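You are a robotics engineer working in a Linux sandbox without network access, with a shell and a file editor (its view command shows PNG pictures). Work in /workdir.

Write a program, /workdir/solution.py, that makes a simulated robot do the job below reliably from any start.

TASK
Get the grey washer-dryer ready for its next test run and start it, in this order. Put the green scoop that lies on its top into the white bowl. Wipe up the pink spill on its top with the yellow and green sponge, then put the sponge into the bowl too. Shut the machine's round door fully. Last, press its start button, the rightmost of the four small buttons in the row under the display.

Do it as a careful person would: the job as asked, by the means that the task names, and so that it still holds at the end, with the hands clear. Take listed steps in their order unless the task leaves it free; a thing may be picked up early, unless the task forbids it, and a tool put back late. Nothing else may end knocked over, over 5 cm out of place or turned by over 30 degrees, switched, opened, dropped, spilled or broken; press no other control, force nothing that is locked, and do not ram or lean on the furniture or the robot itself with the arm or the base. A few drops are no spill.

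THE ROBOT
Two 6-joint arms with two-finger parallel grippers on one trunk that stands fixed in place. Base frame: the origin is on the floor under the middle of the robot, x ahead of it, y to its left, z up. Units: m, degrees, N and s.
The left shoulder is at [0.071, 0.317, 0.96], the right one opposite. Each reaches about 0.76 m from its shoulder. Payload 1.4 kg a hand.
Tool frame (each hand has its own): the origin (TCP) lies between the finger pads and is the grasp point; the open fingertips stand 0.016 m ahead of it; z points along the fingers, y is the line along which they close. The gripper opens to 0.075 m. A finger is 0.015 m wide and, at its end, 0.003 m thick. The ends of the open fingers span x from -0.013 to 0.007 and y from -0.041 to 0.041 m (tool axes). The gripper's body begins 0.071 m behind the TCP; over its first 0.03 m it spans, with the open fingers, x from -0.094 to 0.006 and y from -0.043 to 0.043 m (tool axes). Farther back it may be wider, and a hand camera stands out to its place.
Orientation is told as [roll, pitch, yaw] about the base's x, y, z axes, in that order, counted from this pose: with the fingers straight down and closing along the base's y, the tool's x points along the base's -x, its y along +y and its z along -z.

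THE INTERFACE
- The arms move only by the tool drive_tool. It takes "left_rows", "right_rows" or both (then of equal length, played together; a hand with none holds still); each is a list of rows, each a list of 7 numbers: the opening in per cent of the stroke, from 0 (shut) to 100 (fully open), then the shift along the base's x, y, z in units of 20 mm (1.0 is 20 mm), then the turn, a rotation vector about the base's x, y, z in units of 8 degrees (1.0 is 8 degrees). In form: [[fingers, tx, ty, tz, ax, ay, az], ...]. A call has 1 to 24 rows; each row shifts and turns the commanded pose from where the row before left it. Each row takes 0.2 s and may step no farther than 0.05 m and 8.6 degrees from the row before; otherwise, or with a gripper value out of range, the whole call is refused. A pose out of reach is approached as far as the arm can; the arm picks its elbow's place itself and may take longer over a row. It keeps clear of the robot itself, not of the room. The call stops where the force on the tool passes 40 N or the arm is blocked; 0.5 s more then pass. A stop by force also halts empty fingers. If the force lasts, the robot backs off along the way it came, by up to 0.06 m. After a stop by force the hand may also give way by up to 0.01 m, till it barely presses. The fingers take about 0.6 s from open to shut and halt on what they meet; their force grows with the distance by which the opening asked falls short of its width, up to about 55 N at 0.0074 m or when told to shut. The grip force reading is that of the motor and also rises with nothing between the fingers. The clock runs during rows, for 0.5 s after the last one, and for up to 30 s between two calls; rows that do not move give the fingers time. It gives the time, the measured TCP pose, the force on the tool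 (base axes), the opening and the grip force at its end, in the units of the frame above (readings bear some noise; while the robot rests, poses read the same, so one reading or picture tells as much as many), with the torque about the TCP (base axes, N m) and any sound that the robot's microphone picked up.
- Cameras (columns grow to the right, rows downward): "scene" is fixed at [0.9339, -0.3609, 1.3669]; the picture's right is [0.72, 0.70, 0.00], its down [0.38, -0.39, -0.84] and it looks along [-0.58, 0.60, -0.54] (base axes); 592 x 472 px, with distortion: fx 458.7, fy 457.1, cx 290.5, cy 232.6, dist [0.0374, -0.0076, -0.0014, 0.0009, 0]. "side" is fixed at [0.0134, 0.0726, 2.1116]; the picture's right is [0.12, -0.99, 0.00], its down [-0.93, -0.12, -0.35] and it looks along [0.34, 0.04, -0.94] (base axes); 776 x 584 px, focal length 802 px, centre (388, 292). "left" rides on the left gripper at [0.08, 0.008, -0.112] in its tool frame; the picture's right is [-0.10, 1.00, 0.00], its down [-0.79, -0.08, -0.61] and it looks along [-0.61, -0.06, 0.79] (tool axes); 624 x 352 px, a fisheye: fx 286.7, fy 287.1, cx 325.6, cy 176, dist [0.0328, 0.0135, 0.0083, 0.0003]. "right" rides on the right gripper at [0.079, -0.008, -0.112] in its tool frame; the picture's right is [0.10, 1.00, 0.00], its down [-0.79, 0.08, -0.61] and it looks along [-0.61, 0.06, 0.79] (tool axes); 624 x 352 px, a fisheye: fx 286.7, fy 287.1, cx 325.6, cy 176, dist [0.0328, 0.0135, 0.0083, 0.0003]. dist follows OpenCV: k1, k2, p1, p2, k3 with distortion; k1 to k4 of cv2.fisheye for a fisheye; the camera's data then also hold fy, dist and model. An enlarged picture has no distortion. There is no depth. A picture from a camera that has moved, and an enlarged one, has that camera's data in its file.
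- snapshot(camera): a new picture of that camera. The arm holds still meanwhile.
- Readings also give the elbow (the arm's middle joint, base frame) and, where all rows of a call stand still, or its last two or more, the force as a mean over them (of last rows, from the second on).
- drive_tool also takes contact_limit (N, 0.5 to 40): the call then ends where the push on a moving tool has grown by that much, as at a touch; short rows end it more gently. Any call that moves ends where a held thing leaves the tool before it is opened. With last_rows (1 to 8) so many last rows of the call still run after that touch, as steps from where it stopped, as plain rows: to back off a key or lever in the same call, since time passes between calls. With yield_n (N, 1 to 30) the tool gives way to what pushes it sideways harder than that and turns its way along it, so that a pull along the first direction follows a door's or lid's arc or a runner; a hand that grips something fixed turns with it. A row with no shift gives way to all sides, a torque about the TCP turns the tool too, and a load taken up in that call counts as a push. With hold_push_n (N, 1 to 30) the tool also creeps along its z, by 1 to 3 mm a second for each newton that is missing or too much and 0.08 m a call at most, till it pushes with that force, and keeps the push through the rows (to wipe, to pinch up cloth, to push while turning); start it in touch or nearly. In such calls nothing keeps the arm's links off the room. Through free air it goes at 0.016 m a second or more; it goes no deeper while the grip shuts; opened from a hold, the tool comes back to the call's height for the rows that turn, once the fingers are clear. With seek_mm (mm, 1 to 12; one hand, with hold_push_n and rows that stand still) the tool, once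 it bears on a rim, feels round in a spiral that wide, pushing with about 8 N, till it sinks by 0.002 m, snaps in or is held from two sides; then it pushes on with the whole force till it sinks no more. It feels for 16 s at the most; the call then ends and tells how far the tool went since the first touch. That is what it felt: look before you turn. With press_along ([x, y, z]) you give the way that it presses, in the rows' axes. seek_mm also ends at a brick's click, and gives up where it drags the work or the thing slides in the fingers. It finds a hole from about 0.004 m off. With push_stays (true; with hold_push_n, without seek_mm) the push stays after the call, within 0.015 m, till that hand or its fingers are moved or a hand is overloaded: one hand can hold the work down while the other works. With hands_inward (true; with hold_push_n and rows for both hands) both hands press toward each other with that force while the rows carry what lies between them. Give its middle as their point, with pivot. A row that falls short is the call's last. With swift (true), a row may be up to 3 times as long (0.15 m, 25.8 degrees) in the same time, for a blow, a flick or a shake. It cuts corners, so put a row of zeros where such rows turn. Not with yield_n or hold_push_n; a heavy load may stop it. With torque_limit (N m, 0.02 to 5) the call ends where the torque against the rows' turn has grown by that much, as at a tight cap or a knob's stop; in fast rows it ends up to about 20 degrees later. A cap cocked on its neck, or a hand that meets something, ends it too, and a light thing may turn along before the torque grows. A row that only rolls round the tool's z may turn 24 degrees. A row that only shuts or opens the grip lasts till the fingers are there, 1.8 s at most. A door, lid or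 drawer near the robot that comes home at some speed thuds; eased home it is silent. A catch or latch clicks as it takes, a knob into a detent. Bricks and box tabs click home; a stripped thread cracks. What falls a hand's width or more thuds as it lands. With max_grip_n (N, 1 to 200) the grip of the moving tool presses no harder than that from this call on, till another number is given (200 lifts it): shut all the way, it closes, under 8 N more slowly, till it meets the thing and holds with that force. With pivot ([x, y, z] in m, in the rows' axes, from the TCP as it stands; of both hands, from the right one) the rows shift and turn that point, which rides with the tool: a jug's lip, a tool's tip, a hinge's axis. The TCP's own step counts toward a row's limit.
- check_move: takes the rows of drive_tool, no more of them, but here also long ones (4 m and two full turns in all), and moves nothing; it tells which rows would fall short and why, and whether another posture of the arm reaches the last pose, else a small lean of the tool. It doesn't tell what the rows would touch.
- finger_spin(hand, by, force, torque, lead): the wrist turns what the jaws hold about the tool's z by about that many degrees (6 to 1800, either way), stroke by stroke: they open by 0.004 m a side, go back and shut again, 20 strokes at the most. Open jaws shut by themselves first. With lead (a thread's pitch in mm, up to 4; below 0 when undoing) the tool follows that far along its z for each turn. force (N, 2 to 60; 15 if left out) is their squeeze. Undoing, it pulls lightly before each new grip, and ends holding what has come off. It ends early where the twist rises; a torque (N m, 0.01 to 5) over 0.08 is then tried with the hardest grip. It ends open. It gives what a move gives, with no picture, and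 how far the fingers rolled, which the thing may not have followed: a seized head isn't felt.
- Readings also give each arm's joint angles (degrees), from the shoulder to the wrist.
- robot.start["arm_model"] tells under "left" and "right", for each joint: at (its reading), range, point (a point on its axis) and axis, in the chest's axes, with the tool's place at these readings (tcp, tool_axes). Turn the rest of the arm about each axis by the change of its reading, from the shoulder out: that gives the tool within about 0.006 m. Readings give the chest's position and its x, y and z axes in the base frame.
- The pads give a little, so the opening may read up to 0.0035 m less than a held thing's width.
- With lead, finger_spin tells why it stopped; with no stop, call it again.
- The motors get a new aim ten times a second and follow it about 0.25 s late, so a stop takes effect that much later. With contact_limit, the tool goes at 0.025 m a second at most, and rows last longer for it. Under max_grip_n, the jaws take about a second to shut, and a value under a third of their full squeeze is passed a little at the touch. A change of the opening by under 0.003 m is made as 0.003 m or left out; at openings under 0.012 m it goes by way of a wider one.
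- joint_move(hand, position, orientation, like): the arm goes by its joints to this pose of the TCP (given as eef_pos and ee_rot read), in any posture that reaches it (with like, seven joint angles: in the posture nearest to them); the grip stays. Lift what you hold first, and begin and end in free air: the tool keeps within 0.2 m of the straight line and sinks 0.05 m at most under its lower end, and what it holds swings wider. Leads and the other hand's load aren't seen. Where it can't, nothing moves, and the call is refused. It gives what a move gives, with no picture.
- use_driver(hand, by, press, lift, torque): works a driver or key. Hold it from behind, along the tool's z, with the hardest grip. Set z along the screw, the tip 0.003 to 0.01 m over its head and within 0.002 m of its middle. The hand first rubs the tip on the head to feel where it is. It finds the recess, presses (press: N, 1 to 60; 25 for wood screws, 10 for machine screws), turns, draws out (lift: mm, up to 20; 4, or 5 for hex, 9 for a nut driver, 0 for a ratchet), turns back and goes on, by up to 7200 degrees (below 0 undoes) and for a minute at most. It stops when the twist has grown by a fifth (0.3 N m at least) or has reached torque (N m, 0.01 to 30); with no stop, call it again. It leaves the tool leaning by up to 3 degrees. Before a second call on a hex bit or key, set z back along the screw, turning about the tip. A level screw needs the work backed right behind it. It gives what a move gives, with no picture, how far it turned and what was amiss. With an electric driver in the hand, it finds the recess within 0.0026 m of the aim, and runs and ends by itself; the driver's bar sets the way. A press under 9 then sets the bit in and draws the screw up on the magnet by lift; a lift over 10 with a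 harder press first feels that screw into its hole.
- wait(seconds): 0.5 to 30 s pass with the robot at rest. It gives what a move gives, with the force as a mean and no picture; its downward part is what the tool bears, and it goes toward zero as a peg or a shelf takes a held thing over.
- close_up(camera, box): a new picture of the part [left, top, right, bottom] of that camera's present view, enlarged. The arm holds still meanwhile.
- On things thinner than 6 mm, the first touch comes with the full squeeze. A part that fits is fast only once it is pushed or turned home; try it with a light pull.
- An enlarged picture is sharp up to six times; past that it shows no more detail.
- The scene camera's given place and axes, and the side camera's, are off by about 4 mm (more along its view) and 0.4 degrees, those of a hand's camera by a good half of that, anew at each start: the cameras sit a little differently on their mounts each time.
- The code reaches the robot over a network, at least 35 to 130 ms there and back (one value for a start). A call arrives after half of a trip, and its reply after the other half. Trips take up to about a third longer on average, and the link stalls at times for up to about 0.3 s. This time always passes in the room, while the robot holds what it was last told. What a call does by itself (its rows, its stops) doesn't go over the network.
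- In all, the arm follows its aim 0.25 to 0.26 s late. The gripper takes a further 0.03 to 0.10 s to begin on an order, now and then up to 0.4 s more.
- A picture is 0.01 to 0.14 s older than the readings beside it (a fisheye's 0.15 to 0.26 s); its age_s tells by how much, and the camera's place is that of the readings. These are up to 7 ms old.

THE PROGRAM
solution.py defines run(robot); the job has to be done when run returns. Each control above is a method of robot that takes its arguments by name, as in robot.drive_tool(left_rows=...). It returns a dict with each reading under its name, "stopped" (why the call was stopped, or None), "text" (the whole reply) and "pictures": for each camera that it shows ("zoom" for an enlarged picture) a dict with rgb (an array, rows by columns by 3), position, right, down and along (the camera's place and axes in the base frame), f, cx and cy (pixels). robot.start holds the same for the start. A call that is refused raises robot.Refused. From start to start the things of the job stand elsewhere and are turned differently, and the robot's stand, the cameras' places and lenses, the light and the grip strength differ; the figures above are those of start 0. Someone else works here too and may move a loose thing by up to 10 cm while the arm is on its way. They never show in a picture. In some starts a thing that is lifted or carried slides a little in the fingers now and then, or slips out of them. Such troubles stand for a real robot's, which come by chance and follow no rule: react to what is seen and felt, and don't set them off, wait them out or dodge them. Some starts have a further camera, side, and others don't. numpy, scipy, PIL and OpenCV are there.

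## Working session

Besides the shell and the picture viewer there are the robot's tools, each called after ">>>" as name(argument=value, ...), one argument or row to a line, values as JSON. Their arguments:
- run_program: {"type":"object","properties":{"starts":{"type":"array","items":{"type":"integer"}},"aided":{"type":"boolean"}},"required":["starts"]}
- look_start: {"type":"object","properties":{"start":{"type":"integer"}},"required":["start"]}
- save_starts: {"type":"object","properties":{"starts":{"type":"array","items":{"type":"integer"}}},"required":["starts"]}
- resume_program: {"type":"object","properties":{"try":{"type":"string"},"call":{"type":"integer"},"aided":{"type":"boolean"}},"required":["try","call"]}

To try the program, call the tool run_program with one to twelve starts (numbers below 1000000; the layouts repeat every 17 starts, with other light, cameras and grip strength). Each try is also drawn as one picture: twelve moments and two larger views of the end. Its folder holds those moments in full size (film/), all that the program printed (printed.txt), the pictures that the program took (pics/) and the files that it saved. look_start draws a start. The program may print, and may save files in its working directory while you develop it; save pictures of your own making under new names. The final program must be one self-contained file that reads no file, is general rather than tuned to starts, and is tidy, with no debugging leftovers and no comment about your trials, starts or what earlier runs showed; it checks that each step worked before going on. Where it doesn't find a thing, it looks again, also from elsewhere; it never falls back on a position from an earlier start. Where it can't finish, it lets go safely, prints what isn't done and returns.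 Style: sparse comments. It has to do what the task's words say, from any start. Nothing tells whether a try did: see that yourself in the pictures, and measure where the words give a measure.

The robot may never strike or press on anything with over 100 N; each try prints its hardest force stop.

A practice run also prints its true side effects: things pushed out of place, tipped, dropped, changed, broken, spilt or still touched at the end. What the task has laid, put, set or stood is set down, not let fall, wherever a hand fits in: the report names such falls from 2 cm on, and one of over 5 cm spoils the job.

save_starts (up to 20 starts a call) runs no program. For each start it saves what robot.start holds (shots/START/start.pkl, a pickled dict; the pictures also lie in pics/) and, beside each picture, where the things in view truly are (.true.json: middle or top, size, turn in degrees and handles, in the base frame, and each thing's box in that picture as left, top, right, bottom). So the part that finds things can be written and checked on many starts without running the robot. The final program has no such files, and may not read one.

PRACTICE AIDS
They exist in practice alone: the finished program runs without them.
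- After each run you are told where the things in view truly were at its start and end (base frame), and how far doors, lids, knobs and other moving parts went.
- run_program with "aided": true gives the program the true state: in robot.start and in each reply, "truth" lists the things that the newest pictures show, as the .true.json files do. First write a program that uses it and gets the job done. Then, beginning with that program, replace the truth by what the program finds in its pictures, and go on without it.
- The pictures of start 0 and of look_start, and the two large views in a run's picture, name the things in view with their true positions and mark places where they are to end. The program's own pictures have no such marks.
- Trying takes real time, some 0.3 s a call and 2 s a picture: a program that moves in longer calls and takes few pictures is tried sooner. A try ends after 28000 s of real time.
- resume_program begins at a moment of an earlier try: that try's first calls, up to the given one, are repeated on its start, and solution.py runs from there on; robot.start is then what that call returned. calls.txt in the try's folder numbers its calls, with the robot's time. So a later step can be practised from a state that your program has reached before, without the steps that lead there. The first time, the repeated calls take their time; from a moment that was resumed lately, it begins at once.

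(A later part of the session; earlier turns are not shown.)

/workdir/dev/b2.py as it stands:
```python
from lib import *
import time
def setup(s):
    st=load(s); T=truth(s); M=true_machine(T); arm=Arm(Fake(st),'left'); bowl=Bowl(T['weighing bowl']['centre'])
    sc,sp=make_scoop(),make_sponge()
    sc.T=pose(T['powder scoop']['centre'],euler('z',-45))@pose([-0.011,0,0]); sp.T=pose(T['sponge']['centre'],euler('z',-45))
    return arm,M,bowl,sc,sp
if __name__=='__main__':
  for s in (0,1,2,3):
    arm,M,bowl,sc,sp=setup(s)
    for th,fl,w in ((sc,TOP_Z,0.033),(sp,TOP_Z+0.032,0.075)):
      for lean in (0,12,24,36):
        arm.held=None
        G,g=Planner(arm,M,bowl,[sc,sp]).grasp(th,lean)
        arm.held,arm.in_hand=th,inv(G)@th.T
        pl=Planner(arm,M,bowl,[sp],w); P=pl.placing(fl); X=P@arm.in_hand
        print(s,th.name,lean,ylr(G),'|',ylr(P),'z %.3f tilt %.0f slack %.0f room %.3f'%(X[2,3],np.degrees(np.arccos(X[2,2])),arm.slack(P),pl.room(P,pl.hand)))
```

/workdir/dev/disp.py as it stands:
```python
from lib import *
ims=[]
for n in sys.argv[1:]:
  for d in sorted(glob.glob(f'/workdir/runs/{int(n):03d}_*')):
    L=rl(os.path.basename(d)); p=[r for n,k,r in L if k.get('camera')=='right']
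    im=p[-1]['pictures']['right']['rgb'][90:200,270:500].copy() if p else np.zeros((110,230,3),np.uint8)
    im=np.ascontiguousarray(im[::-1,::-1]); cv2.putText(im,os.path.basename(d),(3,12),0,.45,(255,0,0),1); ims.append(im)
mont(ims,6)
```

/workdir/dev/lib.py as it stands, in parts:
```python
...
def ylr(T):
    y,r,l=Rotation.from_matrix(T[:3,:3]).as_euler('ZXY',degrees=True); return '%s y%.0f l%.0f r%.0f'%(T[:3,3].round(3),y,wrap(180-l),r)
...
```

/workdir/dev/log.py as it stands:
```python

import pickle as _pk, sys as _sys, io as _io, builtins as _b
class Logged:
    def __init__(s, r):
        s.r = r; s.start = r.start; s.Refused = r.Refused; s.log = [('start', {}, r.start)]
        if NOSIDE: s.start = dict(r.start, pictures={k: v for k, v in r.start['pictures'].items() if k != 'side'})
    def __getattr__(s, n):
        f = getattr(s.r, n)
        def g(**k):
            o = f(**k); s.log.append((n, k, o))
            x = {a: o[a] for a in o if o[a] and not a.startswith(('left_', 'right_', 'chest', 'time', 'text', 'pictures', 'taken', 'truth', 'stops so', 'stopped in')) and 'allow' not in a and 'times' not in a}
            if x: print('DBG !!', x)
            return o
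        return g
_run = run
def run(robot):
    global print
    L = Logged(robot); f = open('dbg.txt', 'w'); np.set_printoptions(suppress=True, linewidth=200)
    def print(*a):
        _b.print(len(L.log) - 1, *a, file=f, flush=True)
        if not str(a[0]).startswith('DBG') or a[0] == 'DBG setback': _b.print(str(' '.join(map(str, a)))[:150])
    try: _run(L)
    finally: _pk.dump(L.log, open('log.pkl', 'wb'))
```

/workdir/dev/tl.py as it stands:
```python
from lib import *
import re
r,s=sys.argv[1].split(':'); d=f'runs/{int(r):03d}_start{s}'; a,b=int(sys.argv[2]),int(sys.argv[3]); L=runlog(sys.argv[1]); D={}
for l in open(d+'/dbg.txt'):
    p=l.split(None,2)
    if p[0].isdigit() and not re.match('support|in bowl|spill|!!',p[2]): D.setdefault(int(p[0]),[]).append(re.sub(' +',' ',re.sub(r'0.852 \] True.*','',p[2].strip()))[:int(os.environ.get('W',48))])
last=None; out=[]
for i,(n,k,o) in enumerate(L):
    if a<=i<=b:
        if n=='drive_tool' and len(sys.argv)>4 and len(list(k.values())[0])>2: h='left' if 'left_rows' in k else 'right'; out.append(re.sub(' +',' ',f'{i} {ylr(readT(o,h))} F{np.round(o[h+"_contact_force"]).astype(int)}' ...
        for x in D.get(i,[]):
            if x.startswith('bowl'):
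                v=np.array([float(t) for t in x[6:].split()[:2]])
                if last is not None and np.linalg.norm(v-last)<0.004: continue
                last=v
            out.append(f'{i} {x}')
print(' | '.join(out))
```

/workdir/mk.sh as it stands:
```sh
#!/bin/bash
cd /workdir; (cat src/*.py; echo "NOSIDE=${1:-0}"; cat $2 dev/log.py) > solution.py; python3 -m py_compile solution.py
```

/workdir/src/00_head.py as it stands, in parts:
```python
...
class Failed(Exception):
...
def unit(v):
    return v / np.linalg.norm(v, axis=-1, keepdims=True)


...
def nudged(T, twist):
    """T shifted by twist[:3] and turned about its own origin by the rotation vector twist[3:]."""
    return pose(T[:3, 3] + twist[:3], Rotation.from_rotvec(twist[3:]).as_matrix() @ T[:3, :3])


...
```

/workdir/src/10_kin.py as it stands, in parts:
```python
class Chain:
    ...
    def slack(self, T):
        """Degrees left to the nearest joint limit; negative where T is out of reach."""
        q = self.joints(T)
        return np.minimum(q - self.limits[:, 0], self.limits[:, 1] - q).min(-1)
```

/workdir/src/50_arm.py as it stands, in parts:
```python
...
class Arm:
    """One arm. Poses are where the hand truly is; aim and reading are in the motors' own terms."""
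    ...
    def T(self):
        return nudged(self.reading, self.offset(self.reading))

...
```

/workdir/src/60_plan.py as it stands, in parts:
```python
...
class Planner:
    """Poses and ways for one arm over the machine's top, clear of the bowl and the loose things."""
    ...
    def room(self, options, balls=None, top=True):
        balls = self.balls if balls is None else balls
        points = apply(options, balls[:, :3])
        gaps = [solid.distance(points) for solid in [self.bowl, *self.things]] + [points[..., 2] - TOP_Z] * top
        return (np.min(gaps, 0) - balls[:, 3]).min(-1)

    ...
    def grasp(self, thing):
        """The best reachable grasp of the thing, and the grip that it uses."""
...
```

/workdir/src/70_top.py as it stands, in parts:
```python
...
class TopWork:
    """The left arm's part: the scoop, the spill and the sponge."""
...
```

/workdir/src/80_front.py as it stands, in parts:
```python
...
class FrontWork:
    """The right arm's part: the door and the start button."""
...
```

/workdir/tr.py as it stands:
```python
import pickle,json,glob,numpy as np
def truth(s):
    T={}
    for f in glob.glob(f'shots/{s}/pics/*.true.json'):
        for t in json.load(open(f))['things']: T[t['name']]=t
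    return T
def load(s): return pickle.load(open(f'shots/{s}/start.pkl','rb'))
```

>>> run_program(
  starts=[19,22,27,34,20,21],
)

```text
start 19: the program ran to its end; ended at 275 s after 180 calls; force stops 0; side effects: none; picture: runs/016_start19/film.png
truly, at the start (base frame, m): powder scoop middle [0.651, 0.51, 0.866], turned -45.0 degrees; weighing bowl middle [0.626, 0.337, 0.902], turned -45.0 degrees; sponge middle [0.393, 0.528, 0.868]; grey washer-dryer door middle [0.338, 0.228, 0.552], turned to 25.0 degrees (shut 0.0, open 135.0); grey washer-dryer start button middle [0.44, 0.249, 0.784], slid to -0.0 (shut 0.0, open 0.002); grey washer-dryer program dial middle [0.312, 0.363, 0.797], turned to 45.0 degrees (shut 0.0, open 315.0); grey washer-dryer prewash button middle [0.416, 0.273, 0.784], slid to -0.0 (shut 0.0, open 0.002); slim washer temperature dial middle [-0.149, 0.881, 0.762], turned to 30.0 degrees (shut -90.0, open 90.0)
truly, at the end (base frame, m): powder scoop middle [0.619, 0.334, 0.864], turned -13.0 degrees; weighing bowl middle [0.626, 0.337, 0.902], turned -45.0 degrees; sponge middle [0.64, 0.341, 0.889]; grey washer-dryer door middle [0.41, 0.281, 0.552], turned to -0.0 degrees (shut 0.0, open 135.0); grey washer-dryer start button middle [0.44, 0.249, 0.784], slid to -0.0 (shut 0.0, open 0.002); grey washer-dryer power button middle [0.28, 0.408, 0.817], slid to -0.0 (shut 0.0, open 0.002); grey washer-dryer program dial middle [0.312, 0.363, 0.797], turned to 45.0 degrees (shut 0.0, open 315.0); masking tape strip middle [0.401, 0.289, 0.831], turned -45.0 degrees
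truly, parts that move: grey washer-dryer door turns from 0 (shut) to 135 (open) degrees: 25 at the start, -0 to 25 on the way, -0 at the end; grey washer-dryer start button slides from 0 (shut) to 2 (open) mm: -0 at the start, -0 to -0 on the way, -0 at the end; grey washer-dryer program dial turns from 0 (shut) to 315 (open) degrees: 45 at the start, 45 to 45 on the way, 45 at the end; grey washer-dryer prewash button slides from 0 (shut) to 2 (open) mm: -0 at the start, -0 to -0 on the way, -0 at the end; slim washer temperature dial turns from -90 (shut) to 90 (open) degrees: 30 at the start, 30 to 30 on the way, 30 at the end; grey washer-dryer power button slides from 0 (shut) to 2 (open) mm: -0 at the start, -0 to -0 on the way, -0 at the end; grey washer-dryer delay button slides from 0 (shut) to 2 (open) mm: -0 at the start, -0 to -0 on the way, -0 at the end; grey washer-dryer rinse plus button slides from 0 (shut) to 2 (open) mm: -0 at the start, -0 to -0 on the way, -0 at the end

start 22: the program ran to its end; ended at 289 s after 200 calls; force stops 0; side effects: none; picture: runs/016_start22/film.png
truly, at the start (base frame, m): powder scoop middle [0.581, 0.51, 0.866], turned -45.0 degrees; weighing bowl middle [0.556, 0.337, 0.902], turned -45.0 degrees; sponge middle [0.322, 0.528, 0.868]; grey washer-dryer door middle [0.267, 0.228, 0.552], turned to 25.0 degrees (shut 0.0, open 135.0); grey washer-dryer start button middle [0.369, 0.249, 0.784], slid to -0.0 (shut 0.0, open 0.002); grey washer-dryer power button middle [0.209, 0.408, 0.817], slid to -0.0 (shut 0.0, open 0.002); grey washer-dryer program dial middle [0.241, 0.363, 0.797], turned to 45.0 degrees (shut 0.0, open 315.0); grey washer-dryer delay button middle [0.297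, 0.321, 0.784], slid to -0.0 (shut 0.0, open 0.002); grey washer-dryer rinse plus button middle [0.321, 0.297, 0.784], slid to -0.0 (shut 0.0, open 0.002); masking tape strip middle [0.33, 0.289, 0.831], turned -45.0 degrees; grey washer-dryer prewash button middle [0.345, 0.273, 0.784], slid to -0.0 (shut 0.0, open 0.002)
truly, at the end (base frame, m): powder scoop middle [0.554, 0.329, 0.864], turned 5.0 degrees; weighing bowl middle [0.556, 0.337, 0.902], turned -45.0 degrees; sponge middle [0.568, 0.343, 0.89]; grey washer-dryer door middle [0.339, 0.281, 0.552], turned to -0.0 degrees (shut 0.0, open 135.0); grey washer-dryer start button middle [0.369, 0.249, 0.784], slid to -0.0 (shut 0.0, open 0.002); grey washer-dryer power button middle [0.209, 0.408, 0.817], slid to -0.0 (shut 0.0, open 0.002); grey washer-dryer program dial middle [0.241, 0.363, 0.797], turned to 45.0 degrees (shut 0.0, open 315.0); grey washer-dryer delay button middle [0.297, 0.321, 0.784], slid to -0.0 (shut 0.0, open 0.002); masking tape strip middle [0.33, 0.289, 0.831], turned -45.0 degrees; grey washer-dryer rinse plus button middle [0.321, 0.297, 0.784], slid to -0.0 (shut 0.0, open 0.002); grey washer-dryer prewash button middle [0.345, 0.273, 0.784], slid to -0.0 (shut 0.0, open 0.002)
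truly, parts that move: grey washer-dryer door turns from 0 (shut) to 135 (open) degrees: 25 at the start, -0 to 25 on the way, -0 at the end; grey washer-dryer start button slides from 0 (shut) to 2 (open) mm: -0 at the start, -0 to -0 on the way, -0 at the end; grey washer-dryer power button slides from 0 (shut) to 2 (open) mm: -0 at the start, -0 to -0 on the way, -0 at the end; grey washer-dryer program dial turns from 0 (shut) to 315 (open) degrees: 45 at the start, 45 to 45 on the way, 45 at the end; grey washer-dryer delay button slides from 0 (shut) to 2 (open) mm: -0 at the start, -0 to -0 on the way, -0 at the end; grey washer-dryer rinse plus button slides from 0 (shut) to 2 (open) mm: -0 at the start, -0 to -0 on the way, -0 at the end; grey washer-dryer prewash button slides from 0 (shut) to 2 (open) mm: -0 at the start, -0 to -0 on the way, -0 at the end; grey washer-dryer spin dial turns from -90 (shut) to 90 (open) degrees: 30 at the start, 30 to 30 on the way, 30 at the end
Trying again: the scoop is not where it was

start 27: the program ran to its end; ended at 282 s after 182 calls; force stops 0; side effects: none; picture: runs/016_start27/film.png
truly, at the start (base frame, m): powder scoop middle [0.687, 0.474, 0.866], turned -45.0 degrees; weighing bowl middle [0.662, 0.301, 0.902], turned -45.0 degrees; sponge middle [0.429, 0.492, 0.868]; grey washer-dryer door middle [0.373, 0.192, 0.552], turned to 25.0 degrees (shut 0.0, open 135.0); grey washer-dryer start button middle [0.475, 0.213, 0.784], slid to -0.0 (shut 0.0, open 0.002); grey washer-dryer power button middle [0.315, 0.373, 0.817], slid to -0.0 (shut 0.0, open 0.002); grey washer-dryer program dial middle [0.347, 0.327, 0.797], turned to 45.0 degrees (shut 0.0, open 315.0); grey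 washer-dryer delay button middle [0.403, 0.285, 0.784], slid to -0.0 (shut 0.0, open 0.002); grey washer-dryer rinse plus button middle [0.427, 0.261, 0.784], slid to -0.0 (shut 0.0, open 0.002); masking tape strip middle [0.436, 0.254, 0.831], turned -45.0 degrees; slim washer temperature dial middle [-0.113, 0.846, 0.762], turned to 30.0 degrees (shut -90.0, open 90.0); grey washer-dryer prewash button middle [0.451, 0.237, 0.784], slid to -0.0 (shut 0.0, open 0.002)
truly, at the end (base frame, m): powder scoop middle [0.656, 0.314, 0.864], turned -5.0 degrees; weighing bowl middle [0.662, 0.301, 0.902], turned -45.0 degrees; sponge middle [0.676, 0.302, 0.888]; grey washer-dryer door middle [0.445, 0.246, 0.552], turned to -0.0 degrees (shut 0.0, open 135.0); grey washer-dryer start button middle [0.475, 0.213, 0.784], slid to -0.0 (shut 0.0, open 0.002); grey washer-dryer power button middle [0.315, 0.373, 0.817], slid to -0.0 (shut 0.0, open 0.002); grey washer-dryer program dial middle [0.347, 0.327, 0.797], turned to 45.0 degrees (shut 0.0, open 315.0); grey washer-dryer delay button middle [0.403, 0.285, 0.784], slid to -0.0 (shut 0.0, open 0.002)
truly, parts that move: grey washer-dryer door turns from 0 (shut) to 135 (open) degrees: 25 at the start, -0 to 25 on the way, -0 at the end; grey washer-dryer start button slides from 0 (shut) to 2 (open) mm: -0 at the start, -0 to -0 on the way, -0 at the end; grey washer-dryer power button slides from 0 (shut) to 2 (open) mm: -0 at the start, -0 to -0 on the way, -0 at the end; grey washer-dryer program dial turns from 0 (shut) to 315 (open) degrees: 45 at the start, 45 to 45 on the way, 45 at the end; grey washer-dryer delay button slides from 0 (shut) to 2 (open) mm: -0 at the start, -0 to -0 on the way, -0 at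 the end; grey washer-dryer rinse plus button slides from 0 (shut) to 2 (open) mm: -0 at the start, -0 to -0 on the way, -0 at the end; slim washer temperature dial turns from -90 (shut) to 90 (open) degrees: 30 at the start, 30 to 30 on the way, 30 at the end; grey washer-dryer prewash button slides from 0 (shut) to 2 (open) mm: -0 at the start, -0 to -0 on the way, -0 at the end

start 34: the program ran to its end; ended at 297 s after 185 calls; force stops 0; side effects: none; picture: runs/016_start34/film.png
truly, at the start (base frame, m): powder scoop middle [0.651, 0.439, 0.866], turned -45.0 degrees; weighing bowl middle [0.626, 0.266, 0.902], turned -45.0 degrees; sponge middle [0.393, 0.457, 0.868]; grey washer-dryer door middle [0.338, 0.157, 0.552], turned to 25.0 degrees (shut 0.0, open 135.0); grey washer-dryer start button middle [0.44, 0.178, 0.784], slid to -0.0 (shut 0.0, open 0.002); grey washer-dryer program dial middle [0.312, 0.292, 0.797], turned to 45.0 degrees (shut 0.0, open 315.0); grey washer-dryer delay button middle [0.367, 0.25, 0.784], slid to -0.0 (shut 0.0, open 0.002); grey washer-dryer drum light button middle [0.527, 0.091, 0.814], slid to -0.0 (shut 0.0, open 0.002); grey washer-dryer rinse plus button middle [0.392, 0.226, 0.784], slid to -0.0 (shut 0.0, open 0.002); masking tape strip middle [0.401, 0.219, 0.831], turned -45.0 degrees; grey washer-dryer spin dial middle [0.486, 0.121, 0.796], turned to 30.0 degrees (shut -90.0, open 90.0); slim washer temperature dial middle [-0.149, 0.81, 0.762], turned to 30.0 degrees (shut -90.0, open 90.0)
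truly, at the end (base frame, m): powder scoop middle [0.621, 0.274, 0.864], turned -31.0 degrees; weighing bowl middle [0.626, 0.266, 0.902], turned -45.0 degrees; sponge middle [0.639, 0.26, 0.889]; grey washer-dryer door middle [0.41, 0.21, 0.552], turned to -0.0 degrees (shut 0.0, open 135.0); grey washer-dryer start button middle [0.44, 0.178, 0.784], slid to -0.0 (shut 0.0, open 0.002); grey washer-dryer power button middle [0.28, 0.338, 0.817], slid to -0.0 (shut 0.0, open 0.002); grey washer-dryer program dial middle [0.312, 0.292, 0.797], turned to 45.0 degrees (shut 0.0, open 315.0); grey washer-dryer drum light button middle [0.527, 0.091, 0.814], slid to -0.0 (shut 0.0, open 0.002); grey washer-dryer delay button middle [0.367, 0.25, 0.784], slid to -0.0 (shut 0.0, open 0.002)
truly, parts that move: grey washer-dryer door turns from 0 (shut) to 135 (open) degrees: 25 at the start, -0 to 25 on the way, -0 at the end; grey washer-dryer start button slides from 0 (shut) to 2 (open) mm: -0 at the start, -0 to -0 on the way, -0 at the end; grey washer-dryer program dial turns from 0 (shut) to 315 (open) degrees: 45 at the start, 45 to 45 on the way, 45 at the end; grey washer-dryer delay button slides from 0 (shut) to 2 (open) mm: -0 at the start, -0 to -0 on the way, -0 at the end; grey washer-dryer drum light button slides from 0 (shut) to 2 (open) mm: -0 at the start, -0 to -0 on the way, -0 at the end; grey washer-dryer rinse plus button slides from 0 (shut) to 2 (open) mm: -0 at the start, -0 to -0 on the way, -0 at the end; grey washer-dryer spin dial turns from -90 (shut) to 90 (open) degrees: 30 at the start, 30 to 30 on the way, 30 at the end; slim washer temperature dial turns from -90 (shut) to 90 (open) degrees: 30 at the start, 30 to 30 on the way,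 30 at the end

start 20: the program ran to its end; ended at 271 s after 182 calls; force stops 0; side effects: none; picture: runs/016_start20/film.png
truly, at the start (base frame, m): powder scoop middle [0.581, 0.51, 0.866], turned -45.0 degrees; weighing bowl middle [0.556, 0.337, 0.902], turned -45.0 degrees; sponge middle [0.322, 0.528, 0.868]; grey washer-dryer door middle [0.267, 0.228, 0.552], turned to 25.0 degrees (shut 0.0, open 135.0); grey washer-dryer start button middle [0.369, 0.249, 0.784], slid to -0.0 (shut 0.0, open 0.002); grey washer-dryer power button middle [0.209, 0.408, 0.817], slid to -0.0 (shut 0.0, open 0.002); grey washer-dryer program dial middle [0.241, 0.363, 0.797], turned to 45.0 degrees (shut 0.0, open 315.0); grey washer-dryer delay button middle [0.297, 0.321, 0.784], slid to -0.0 (shut 0.0, open 0.002); masking tape strip middle [0.33, 0.289, 0.831], turned -45.0 degrees; grey washer-dryer rinse plus button middle [0.321, 0.297, 0.784], slid to -0.0 (shut 0.0, open 0.002); grey washer-dryer prewash button middle [0.345, 0.273, 0.784], slid to -0.0 (shut 0.0, open 0.002)
truly, at the end (base frame, m): powder scoop middle [0.552, 0.336, 0.864], turned 7.0 degrees; weighing bowl middle [0.556, 0.337, 0.902], turned -45.0 degrees; sponge middle [0.568, 0.341, 0.89]; grey washer-dryer door middle [0.339, 0.281, 0.552], turned to -0.0 degrees (shut 0.0, open 135.0); grey washer-dryer start button middle [0.369, 0.249, 0.784], slid to -0.0 (shut 0.0, open 0.002); grey washer-dryer power button middle [0.209, 0.408, 0.817], slid to -0.0 (shut 0.0, open 0.002); grey washer-dryer program dial middle [0.241, 0.363, 0.797], turned to 45.0 degrees (shut 0.0, open 315.0); grey washer-dryer delay button middle [0.297, 0.321, 0.784], slid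 to -0.0 (shut 0.0, open 0.002); masking tape strip middle [0.33, 0.289, 0.831], turned -45.0 degrees; grey washer-dryer rinse plus button middle [0.321, 0.297, 0.784], slid to -0.0 (shut 0.0, open 0.002); grey washer-dryer prewash button middle [0.345, 0.273, 0.784], slid to -0.0 (shut 0.0, open 0.002)
truly, parts that move: grey washer-dryer door turns from 0 (shut) to 135 (open) degrees: 25 at the start, -0 to 25 on the way, -0 at the end; grey washer-dryer start button slides from 0 (shut) to 2 (open) mm: -0 at the start, -0 to -0 on the way, -0 at the end; grey washer-dryer power button slides from 0 (shut) to 2 (open) mm: -0 at the start, -0 to -0 on the way, -0 at the end; grey washer-dryer program dial turns from 0 (shut) to 315 (open) degrees: 45 at the start, 45 to 45 on the way, 45 at the end; grey washer-dryer delay button slides from 0 (shut) to 2 (open) mm: -0 at the start, -0 to -0 on the way, -0 at the end; grey washer-dryer rinse plus button slides from 0 (shut) to 2 (open) mm: -0 at the start, -0 to -0 on the way, -0 at the end; grey washer-dryer prewash button slides from 0 (shut) to 2 (open) mm: -0 at the start, -0 to -0 on the way, -0 at the end; grey washer-dryer spin dial turns from -90 (shut) to 90 (open) degrees: 30 at the start, 30 to 30 on the way, 30 at the end

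start 21: the program ran to its end; ended at 364 s after 230 calls; force stops 0; side effects: none; picture: runs/016_start21/film.png
truly, at the start (base frame, m): powder scoop middle [0.651, 0.51, 0.866], turned -45.0 degrees; weighing bowl middle [0.626, 0.337, 0.902], turned -45.0 degrees; sponge middle [0.393, 0.528, 0.868]; grey washer-dryer door middle [0.338, 0.228, 0.552], turned to 25.0 degrees (shut 0.0, open 135.0); grey washer-dryer start button middle [0.44, 0.249, 0.784], slid to -0.0 (shut 0.0, open 0.002); grey washer-dryer power button middle [0.28, 0.408, 0.817], slid to -0.0 (shut 0.0, open 0.002); grey washer-dryer program dial middle [0.312, 0.363, 0.797], turned to 45.0 degrees (shut 0.0, open 315.0); grey washer-dryer delay button middle [0.367, 0.321, 0.784], slid to -0.0 (shut 0.0, open 0.002); grey washer-dryer rinse plus button middle [0.392, 0.297, 0.784], slid to -0.0 (shut 0.0, open 0.002); masking tape strip middle [0.401, 0.289, 0.831], turned -45.0 degrees; grey washer-dryer prewash button middle [0.416, 0.273, 0.784], slid to -0.0 (shut 0.0, open 0.002); slim washer temperature dial middle [-0.149, 0.881, 0.762], turned to 30.0 degrees (shut -90.0, open 90.0)
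truly, at the end (base frame, m): powder scoop middle [0.625, 0.339, 0.864], turned 15.0 degrees; weighing bowl middle [0.626, 0.337, 0.902], turned -45.0 degrees; sponge middle [0.64, 0.341, 0.89]; grey washer-dryer door middle [0.41, 0.281, 0.552], turned to -0.0 degrees (shut 0.0, open 135.0); grey washer-dryer start button middle [0.44, 0.249, 0.784], slid to -0.0 (shut 0.0, open 0.002); grey washer-dryer power button middle [0.28, 0.408, 0.817], slid to -0.0 (shut 0.0, open 0.002); grey washer-dryer program dial middle [0.312, 0.363, 0.797], turned to 45.0 degrees (shut 0.0, open 315.0); grey washer-dryer delay button middle [0.367, 0.321, 0.784], slid to -0.0 (shut 0.0, open 0.002); masking tape strip middle [0.401, 0.289, 0.831], turned -45.0 degrees; grey washer-dryer rinse plus button middle [0.392, 0.297, 0.784], slid to -0.0 (shut 0.0, open 0.002)
truly, parts that move: grey washer-dryer door turns from 0 (shut) to 135 (open) degrees: 25 at the start, -0 to 25 on the way, -0 at the end; grey washer-dryer start button slides from 0 (shut) to 2 (open) mm: -0 at the start, -0 to -0 on the way, -0 at the end; grey washer-dryer power button slides from 0 (shut) to 2 (open) mm: -0 at the start, -0 to -0 on the way, -0 at the end; grey washer-dryer program dial turns from 0 (shut) to 315 (open) degrees: 45 at the start, 45 to 45 on the way, 45 at the end; grey washer-dryer delay button slides from 0 (shut) to 2 (open) mm: -0 at the start, -0 to -0 on the way, -0 at the end; grey washer-dryer rinse plus button slides from 0 (shut) to 2 (open) mm: -0 at the start, -0 to -0 on the way, -0 at the end; grey washer-dryer prewash button slides from 0 (shut) to 2 (open) mm: -0 at the start, -0 to -0 on the way, -0 at the end; slim washer temperature dial turns from -90 (shut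) to 90 (open) degrees: 30 at the start, 30 to 30 on the way, 30 at the end
Trying again: the machine did not start
```

```bash
cd /workdir; python3 dev/tl.py 16:22 0 40 1; echo; grep -h -E "door|tap|panel|counting|lamp|Trying" runs/016_start21/dbg.txt | cut -c1-150; grep -E "DBG door|tap|counting" runs/016_*/dbg.txt | grep -v start21 | cut -c10-120; cd dev; python3 disp.py 16
```

```text
3 bowl [0.5535 0.3394  | 4 [0.447 0.575 1.013] y12 l25 r13 F[-8 -6 -6] | 5 [0.502 0.538 1.016] y14 l31 r11 F[-4 -2 -2] | 8 spot scoop 0.94 [[0.7, 0.714, 0.0, 0.572], [-0.7 | 9 [0.584 0.504 0.933] y-32 l42 r2 F[-3 -2 0] | 13 track scoop 0 [0. 0. 0. 0. 0. 0.] | 13 again: the scoop is not where it was | 13 trace False | 14 [0.584 0.503 1.009] y-28 l46 r6 F[4 3 0] | 21 [0.574 0.492 1.003] y29 l34 r-7 F[-2 -1 -3] | 24 spot scoop 0.93 [[0.781, 0.625, 0.0, 0.649], [-0 | 25 [0.664 0.529 0.935] y-11 l55 r-0 F[-1 -2 1] | 29 track scoop 0.92 [-0.0019 0.0011 0.0008 0. 0. 0. | 30 [0.662 0.53 0.924] y-11 l54 r-1 F[-7 -5 -1] | 34 track scoop 0.95 [-0.0007 0.0009 -0.0004 0. 0. 0 | 35 [0.662 0.533 0.903] y-11 l54 r-1 F[0 2 2] | 36 [0.661 0.532 0.889] y-11 l53 r-1 F[-3 -2 0] | 38 track scoop 0.92 [ 0.0018 0.0009 -0.0002 0. 0. 0 | 39 [0.664 0.534 0.887] y-11 l52 r-1 F[-14 -7 -1]

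138 DBG door [23.] [92.4]
158 DBG panel True [ 0.054  -0.0613 -0.0376] [-0.0143  0.0035  0.0131  0.0244 -0.0095 -0.0111]
161 DBG panel True [ 0.0566 -0.0389 -0.0489] [-0.0178  0.0045  0.0131  0.0262 -0.0141 -0.0196]
167 DBG counting 0.14 0
170 DBG panel True [ 0.0507 -0.0314 -0.0525] [-0.0161  0.003   0.012   0.0254 -0.0158 -0.0258]
173 DBG panel True [ 0.0463 -0.021  -0.054 ] [-0.0172  0.0039  0.012   0.0255 -0.0162 -0.0259]
178 DBG tap from [ 0.048  -0.0113 -0.0696] [-0.4  0.9  0.2]
179 DBG tap to [ 0.0506 -0.0406 -0.0657]
183 DBG panel True [ 0.0577 -0.0386 -0.0486] [-0.0188  0.0047  0.0128  0.0271 -0.017  -0.0267]
189 DBG counting 0.17 0
189 Trying again: the machine did not start
194 DBG panel True [ 0.0596 -0.0526 -0.0424] [-0.0184  0.0042  0.0131  0.0306 -0.0152 -0.0283]
198 DBG panel True [ 0.0598 -0.0376 -0.0488] [-0.0188  0.0046  0.0126  0.0298 -0.0166 -0.0279]
204 DBG counting 0.11 0
208 DBG panel True [ 0.0485 -0.0329 -0.0504] [-0.0189  0.0044  0.0122  0.0293 -0.0171 -0.0286]
212 DBG panel True [ 0.0474 -0.0213 -0.0528] [-0.0193  0.0043  0.0117  0.0292 -0.0176 -0.0285]
215 DBG tap from [ 0.0477 -0.0136 -0.0697] [ 1.7 -6.2  3.6]
216 DBG tap to [ 0.0505 -0.0334 -0.0666]
220 DBG panel True [ 0.0597 -0.037  -0.0468] [-0.0186  0.0049  0.0125  0.0316 -0.0189 -0.0292]
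226 DBG counting 0.81 367
226 DBG lamp 2.7
226 DBG lamp 2.7
226 DBG lamp 2.9
start19/dbg.txt:130 DBG door [23.] [113.7]
start19/dbg.txt:158 DBG counting 0.3 0
start19/dbg.txt:166 DBG tap from [ 0.0482 -0.0121 -0.0693] [ 0.4 -3.8  3.2]
start19/dbg.txt:167 DBG tap to [ 0.0503 -0.0319 -0.0639]
start19/dbg.txt:177 DBG counting 0.89 396
start20/dbg.txt:128 DBG door [24.] [95.3]
start20/dbg.txt:159 DBG counting 0.11 0
start20/dbg.txt:168 DBG tap from [ 0.0483 -0.0126 -0.0712] [-0.1 -2.8  1.8]
start20/dbg.txt:169 DBG tap to [ 0.0508 -0.0313 -0.0616]
start20/dbg.txt:179 DBG counting 0.86 436
start22/dbg.txt:151 DBG door [23.] [122.3]
start22/dbg.txt:178 DBG counting 0.13 0
start22/dbg.txt:186 DBG tap from [ 0.0488 -0.0127 -0.0712] [ 0.9 -4.2  2.9]
start22/dbg.txt:187 DBG tap to [ 0.0508 -0.0315 -0.0659]
start22/dbg.txt:197 DBG counting 0.94 320
start27/dbg.txt:131 DBG door [23.] [98.5]
start27/dbg.txt:160 DBG counting 0.14 0
start27/dbg.txt:168 DBG tap from [ 0.0471 -0.0126 -0.0707] [ 0.2 -2.6  3.1]
start27/dbg.txt:169 DBG tap to [ 0.0499 -0.0323 -0.0652]
start27/dbg.txt:179 DBG counting 0.96 443
start34/dbg.txt:130 DBG door [23.] [112.7]
start34/dbg.txt:159 DBG counting 0.12 0
start34/dbg.txt:170 DBG tap from [ 0.0478 -0.0121 -0.0696] [-1.  -1.   0.5]
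start34/dbg.txt:171 DBG tap to [ 0.0496 -0.0297 -0.0598]
start34/dbg.txt:182 DBG counting 0.88 483
```

View /workdir/pics/m.png

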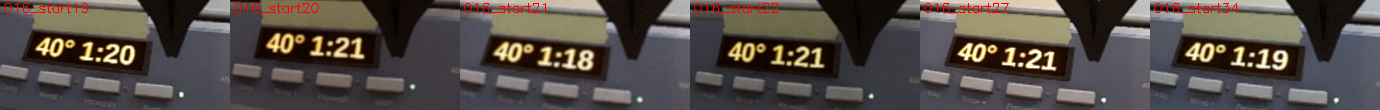

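```bash
cd /workdir; rm -rf src_v3; cp -r src src_v3; cat > dev/ex6.py <<'E'

_ms = make_scoop
def make_scoop():
    t = _ms(); t.grips = t.grips[2:]; return t
FrontWork.shut_door = FrontWork.press_start = FrontWork.withdraw = TopWork.wipe = lambda self: None
_pa = TopWork.put_away
TopWork.put_away = lambda self, thing: _pa(self, thing) if thing is self.scoop else None
E
./mk.sh 1 dev/ex6.py; cat > dev/reach.py <<'E'
from lib import *
from b2 import setup
arm,M,bowl,sc,sp=setup(1); T0=sc.T; u=unit((T0[:3,3]-arm.chain.base)*[1,1,0]); print(arm.chain.base, arm.chain.lengths, arm.chain.wrist)
for turn in (0,-25,25):
  for r in np.arange(0.62,0.74,0.01):
    sc.T=nudged(T0,np.r_[u*(r-(T0[:3,3]-arm.chain.base)@u),0,0,np.radians(turn)]); pl=Planner(arm,M,bowl,[sc,sp])
    try: G,g=pl.grasp(sc); print(turn,round(r,2),g.width,ylr(G),'room %.0f slack %.0f'%(pl.room(G)*1e3,arm.slack(G)))
    except Failed as e: print(turn,round(r,2),e); break
for s in range(4): a=setup(s); print(s,np.linalg.norm((a[3].T[:3,3]-arm.chain.base)[:2]))
E
python3 dev/reach.py
```

```text
[0.06   0.3001 0.9601] [0.0199 0.264  0.2522 0.074 ] [-0.0441  0.     -0.1663]
0 0.62 0.015 [0.665 0.462 0.877] y-28 l51 r0 room 9 slack 10
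0 0.63 0.015 [0.675 0.465 0.88 ] y-28 l51 r5 room 9 slack 12
0 0.64 0.015 [0.684 0.468 0.88 ] y-20 l51 r5 room 7 slack 16
0 0.65 0.015 [0.694 0.47  0.88 ] y-12 l51 r5 room 4 slack 17
0 0.66 0.015 [0.703 0.473 0.88 ] y-12 l51 r5 room 4 slack 7
0 0.67 0.015 [0.713 0.476 0.883] y-12 l54 r10 room 8 slack 14
0 0.68 0.015 [0.723 0.478 0.883] y-3 l54 r10 room 4 slack 9
0 0.69 0.015 [0.732 0.482 0.889] y-12 l54 r20 room 9 slack 8
0 0.7 0.041 [0.71  0.515 0.883] y-3 l54 r10 room 5 slack 9
0 0.71 0.041 [0.72  0.519 0.889] y-3 l54 r20 room 2 slack 10
0 0.72 there is no way to grasp the scoop
-25 0.62 0.015 [0.659 0.458 0.88 ] y-37 l51 r5 room 4 slack 13
-25 0.63 0.015 [0.668 0.461 0.883] y-37 l51 r10 room 8 slack 16
-25 0.64 0.015 [0.677 0.464 0.88 ] y-28 l51 r5 room 2 slack 11
-25 0.65 0.015 [0.687 0.467 0.883] y-28 l51 r10 room 5 slack 13
-25 0.66 0.015 [0.697 0.469 0.883] y-28 l54 r10 room 4 slack 11
-25 0.67 0.015 [0.706 0.472 0.883] y-20 l54 r10 room 3 slack 13
-25 0.68 0.015 [0.716 0.475 0.886] y-20 l54 r15 room 6 slack 13
-25 0.69 0.015 [0.725 0.478 0.889] y-20 l54 r20 room 5 slack 11
-25 0.7 there is no way to grasp the scoop
25 0.62 0.015 [0.67  0.469 0.877] y-12 l45 r0 room 9 slack 11
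25 0.63 0.015 [0.679 0.471 0.877] y-12 l48 r0 room 9 slack 12
25 0.64 0.015 [0.689 0.474 0.877] y-3 l48 r0 room 9 slack 11
25 0.65 0.015 [0.698 0.476 0.877] y-3 l51 r0 room 9 slack 13
25 0.66 0.015 [0.708 0.479 0.877] y5 l51 r0 room 5 slack 9
25 0.67 0.015 [0.718 0.482 0.883] y-3 l54 r10 room 9 slack 13
25 0.68 0.041 [0.685 0.5   0.877] y-3 l51 r0 room 9 slack 16
25 0.69 0.041 [0.695 0.503 0.88 ] y-3 l51 r5 room 9 slack 12
25 0.7 0.041 [0.704 0.505 0.877] y13 l51 r0 room 9 slack 7
25 0.71 0.041 [0.714 0.509 0.883] y5 l54 r10 room 7 slack 11
25 0.72 0.041 [0.723 0.512 0.889] y-3 l54 r20 room 6 slack 9
25 0.73 there is no way to grasp the scoop
0 0.6013835585821768
1 0.6453236615712897
2 0.6225202690075047
3 0.5574768423604726
```

>>> run_program(
  starts=[27,21,34],
)

```text
start 27: the program ran to its end; ended at 66 s after 45 calls; force stops 0; side effects: sponge was laid on the spill, not wiped over it; picture: runs/017_start27/film.png
truly, at the start (base frame, m): powder scoop middle [0.687, 0.474, 0.866], turned -45.0 degrees; weighing bowl middle [0.662, 0.301, 0.902], turned -45.0 degrees; sponge middle [0.429, 0.492, 0.868]; grey washer-dryer door middle [0.373, 0.192, 0.552], turned to 25.0 degrees (shut 0.0, open 135.0); grey washer-dryer start button middle [0.475, 0.213, 0.784], slid to -0.0 (shut 0.0, open 0.002); grey washer-dryer power button middle [0.315, 0.373, 0.817], slid to -0.0 (shut 0.0, open 0.002); grey washer-dryer program dial middle [0.347, 0.327, 0.797], turned to 45.0 degrees (shut 0.0, open 315.0); grey washer-dryer delay button middle [0.403, 0.285, 0.784], slid to -0.0 (shut 0.0, open 0.002); grey washer-dryer rinse plus button middle [0.427, 0.261, 0.784], slid to -0.0 (shut 0.0, open 0.002); masking tape strip middle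 [0.436, 0.254, 0.831], turned -45.0 degrees; slim washer temperature dial middle [-0.113, 0.846, 0.762], turned to 30.0 degrees (shut -90.0, open 90.0); grey washer-dryer prewash button middle [0.451, 0.237, 0.784], slid to -0.0 (shut 0.0, open 0.002)
truly, at the end (base frame, m): powder scoop middle [0.667, 0.288, 0.87], turned -21.0 degrees; weighing bowl middle [0.667, 0.3, 0.902], turned -45.0 degrees; sponge middle [0.429, 0.492, 0.868]; grey washer-dryer door middle [0.373, 0.192, 0.552], turned to 25.0 degrees (shut 0.0, open 135.0); grey washer-dryer start button middle [0.475, 0.213, 0.784], slid to -0.0 (shut 0.0, open 0.002); grey washer-dryer power button middle [0.315, 0.373, 0.817], slid to -0.0 (shut 0.0, open 0.002); grey washer-dryer program dial middle [0.347, 0.327, 0.797], turned to 45.0 degrees (shut 0.0, open 315.0); grey washer-dryer delay button middle [0.403, 0.285, 0.784], slid to -0.0 (shut 0.0, open 0.002)
truly, parts that move: grey washer-dryer door turns from 0 (shut) to 135 (open) degrees: 25 at the start, 25 to 25 on the way, 25 at the end; grey washer-dryer start button slides from 0 (shut) to 2 (open) mm: -0 at the start, -0 to -0 on the way, -0 at the end; grey washer-dryer power button slides from 0 (shut) to 2 (open) mm: -0 at the start, -0 to -0 on the way, -0 at the end; grey washer-dryer program dial turns from 0 (shut) to 315 (open) degrees: 45 at the start, 45 to 45 on the way, 45 at the end; grey washer-dryer delay button slides from 0 (shut) to 2 (open) mm: -0 at the start, -0 to -0 on the way, -0 at the end; grey washer-dryer rinse plus button slides from 0 (shut) to 2 (open) mm: -0 at the start, -0 to -0 on the way, -0 at the end; slim washer temperature dial turns from -90 (shut) to 90 (open) degrees: 30 at the start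, 30 to 30 on the way, 30 at the end; grey washer-dryer prewash button slides from 0 (shut) to 2 (open) mm: -0 at the start, -0 to -0 on the way, -0 at the end

start 21: the program ran to its end; ended at 68 s after 44 calls; force stops 0; side effects: sponge was laid on the spill, not wiped over it; picture: runs/017_start21/film.png
truly, at the start (base frame, m): powder scoop middle [0.651, 0.51, 0.866], turned -45.0 degrees; weighing bowl middle [0.626, 0.337, 0.902], turned -45.0 degrees; sponge middle [0.393, 0.528, 0.868]; grey washer-dryer door middle [0.338, 0.228, 0.552], turned to 25.0 degrees (shut 0.0, open 135.0); grey washer-dryer start button middle [0.44, 0.249, 0.784], slid to -0.0 (shut 0.0, open 0.002); grey washer-dryer power button middle [0.28, 0.408, 0.817], slid to -0.0 (shut 0.0, open 0.002); grey washer-dryer program dial middle [0.312, 0.363, 0.797], turned to 45.0 degrees (shut 0.0, open 315.0); grey washer-dryer delay button middle [0.367, 0.321, 0.784], slid to -0.0 (shut 0.0, open 0.002); grey washer-dryer rinse plus button middle [0.392, 0.297, 0.784], slid to -0.0 (shut 0.0, open 0.002); masking tape strip middle [0.401, 0.289, 0.831], turned -45.0 degrees; grey washer-dryer prewash button middle [0.416, 0.273, 0.784], slid to -0.0 (shut 0.0, open 0.002); slim washer temperature dial middle [-0.149, 0.881, 0.762], turned to 30.0 degrees (shut -90.0, open 90.0)
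truly, at the end (base frame, m): powder scoop middle [0.624, 0.328, 0.87], turned -26.0 degrees; weighing bowl middle [0.631, 0.333, 0.902], turned -43.0 degrees; sponge middle [0.393, 0.528, 0.868]; grey washer-dryer door middle [0.338, 0.228, 0.552], turned to 25.0 degrees (shut 0.0, open 135.0); grey washer-dryer start button middle [0.44, 0.249, 0.784], slid to -0.0 (shut 0.0, open 0.002); grey washer-dryer power button middle [0.28, 0.408, 0.817], slid to -0.0 (shut 0.0, open 0.002); grey washer-dryer program dial middle [0.312, 0.363, 0.797], turned to 45.0 degrees (shut 0.0, open 315.0); grey washer-dryer delay button middle [0.367, 0.321, 0.784], slid to -0.0 (shut 0.0, open 0.002); masking tape strip middle [0.401, 0.289, 0.831], turned -45.0 degrees; grey washer-dryer rinse plus button middle [0.392, 0.297, 0.784], slid to -0.0 (shut 0.0, open 0.002)
truly, parts that move: grey washer-dryer door turns from 0 (shut) to 135 (open) degrees: 25 at the start, 25 to 25 on the way, 25 at the end; grey washer-dryer start button slides from 0 (shut) to 2 (open) mm: -0 at the start, -0 to -0 on the way, -0 at the end; grey washer-dryer power button slides from 0 (shut) to 2 (open) mm: -0 at the start, -0 to -0 on the way, -0 at the end; grey washer-dryer program dial turns from 0 (shut) to 315 (open) degrees: 45 at the start, 45 to 45 on the way, 45 at the end; grey washer-dryer delay button slides from 0 (shut) to 2 (open) mm: -0 at the start, -0 to -0 on the way, -0 at the end; grey washer-dryer rinse plus button slides from 0 (shut) to 2 (open) mm: -0 at the start, -0 to -0 on the way, -0 at the end; grey washer-dryer prewash button slides from 0 (shut) to 2 (open) mm: -0 at the start, -0 to -0 on the way, -0 at the end; slim washer temperature dial turns from -90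 (shut) to 90 (open) degrees: 30 at the start, 30 to 30 on the way, 30 at the end

start 34: the program ran to its end; ended at 71 s after 45 calls; force stops 0; side effects: sponge was laid on the spill, not wiped over it; picture: runs/017_start34/film.png
truly, at the start (base frame, m): powder scoop middle [0.651, 0.439, 0.866], turned -45.0 degrees; weighing bowl middle [0.626, 0.266, 0.902], turned -45.0 degrees; sponge middle [0.393, 0.457, 0.868]; grey washer-dryer door middle [0.338, 0.157, 0.552], turned to 25.0 degrees (shut 0.0, open 135.0); grey washer-dryer start button middle [0.44, 0.178, 0.784], slid to -0.0 (shut 0.0, open 0.002); grey washer-dryer program dial middle [0.312, 0.292, 0.797], turned to 45.0 degrees (shut 0.0, open 315.0); grey washer-dryer delay button middle [0.367, 0.25, 0.784], slid to -0.0 (shut 0.0, open 0.002); grey washer-dryer drum light button middle [0.527, 0.091, 0.814], slid to -0.0 (shut 0.0, open 0.002); grey washer-dryer rinse plus button middle [0.392, 0.226, 0.784], slid to -0.0 (shut 0.0, open 0.002); masking tape strip middle [0.401, 0.219, 0.831], turned -45.0 degrees; grey washer-dryer spin dial middle [0.486, 0.121, 0.796], turned to 30.0 degrees (shut -90.0, open 90.0); slim washer temperature dial middle [-0.149, 0.81, 0.762], turned to 30.0 degrees (shut -90.0, open 90.0)
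truly, at the end (base frame, m): powder scoop middle [0.621, 0.256, 0.87], turned -29.0 degrees; weighing bowl middle [0.629, 0.263, 0.902], turned -46.0 degrees; sponge middle [0.393, 0.457, 0.868]; grey washer-dryer door middle [0.338, 0.157, 0.552], turned to 25.0 degrees (shut 0.0, open 135.0); grey washer-dryer start button middle [0.44, 0.178, 0.784], slid to -0.0 (shut 0.0, open 0.002); grey washer-dryer power button middle [0.28, 0.338, 0.817], slid to -0.0 (shut 0.0, open 0.002); grey washer-dryer program dial middle [0.312, 0.292, 0.797], turned to 45.0 degrees (shut 0.0, open 315.0); grey washer-dryer drum light button middle [0.527, 0.091, 0.814], slid to -0.0 (shut 0.0, open 0.002); grey washer-dryer spin dial middle [0.486, 0.121, 0.796], turned to 30.0 degrees (shut -90.0, open 90.0); grey washer-dryer delay button middle [0.367, 0.25, 0.784], slid to -0.0 (shut 0.0, open 0.002)
truly, parts that move: grey washer-dryer door turns from 0 (shut) to 135 (open) degrees: 25 at the start, 25 to 25 on the way, 25 at the end; grey washer-dryer start button slides from 0 (shut) to 2 (open) mm: -0 at the start, -0 to -0 on the way, -0 at the end; grey washer-dryer program dial turns from 0 (shut) to 315 (open) degrees: 45 at the start, 45 to 45 on the way, 45 at the end; grey washer-dryer delay button slides from 0 (shut) to 2 (open) mm: -0 at the start, -0 to -0 on the way, -0 at the end; grey washer-dryer drum light button slides from 0 (shut) to 2 (open) mm: -0 at the start, -0 to -0 on the way, -0 at the end; grey washer-dryer rinse plus button slides from 0 (shut) to 2 (open) mm: -0 at the start, -0 to -0 on the way, -0 at the end; grey washer-dryer spin dial turns from -90 (shut) to 90 (open) degrees: 30 at the start, 30 to 30 on the way, 30 at the end; slim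 washer temperature dial turns from -90 (shut) to 90 (open) degrees: 30 at the start, 30 to 30 on the way, 30 at the end
```

```bash
cd /workdir; cat > dev/ex7.py <<'E'

_real_run = run
def run(robot):
    global find_machine
    x = robot.start['pictures']['scene']['position'][0], robot.start['left_eef_pos']
    mode = int(robot.start['pictures']['scene']['rgb'].sum()) % 1000
    mode = MODES.get(mode, 'A'); print('DBG setback', 'mode', mode)
    if mode == 'A':
        fm, n = find_machine, []
        def find_machine(views):
            n.append(1); m = fm(views); print('DBG machine', len(views), views[0].fisheye, m and m.T[:2].round(3).tolist())
            return m if views[0].fisheye else None
        def strokes(self, *a): raise Failed('emulated')
        Planner.strokes = strokes
    else:
        TopWork.put_away = lambda self, t: None
        TopWork.wipe = lambda self: None
        Arm.clicks = property(lambda s: 0, lambda s, v: None)
        ph, n = FrontWork.push_home, []
        def push_home(self):
            n.append(1)
            if len(n) > 1: ph(self)
        FrontWork.push_home = push_home
    _real_run(robot)
E
python3 - <<'E' > dev/m2.py
import pickle,glob
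m={}
for s,k in ((19,'A'),(27,'A'),(22,'C'),(34,'C')):
    L=pickle.load(open(f'runs/016_start{s}/log.pkl','rb')); m[int(L[0][2]['pictures']['scene']['rgb'].sum())%1000]=k
print('MODES =',m)
E
cat dev/m2.py; ./mk.sh 1 "dev/m2.py dev/ex7.py"
```

```text
MODES = {245: 'A', 209: 'A', 83: 'C', 689: 'C'}
```

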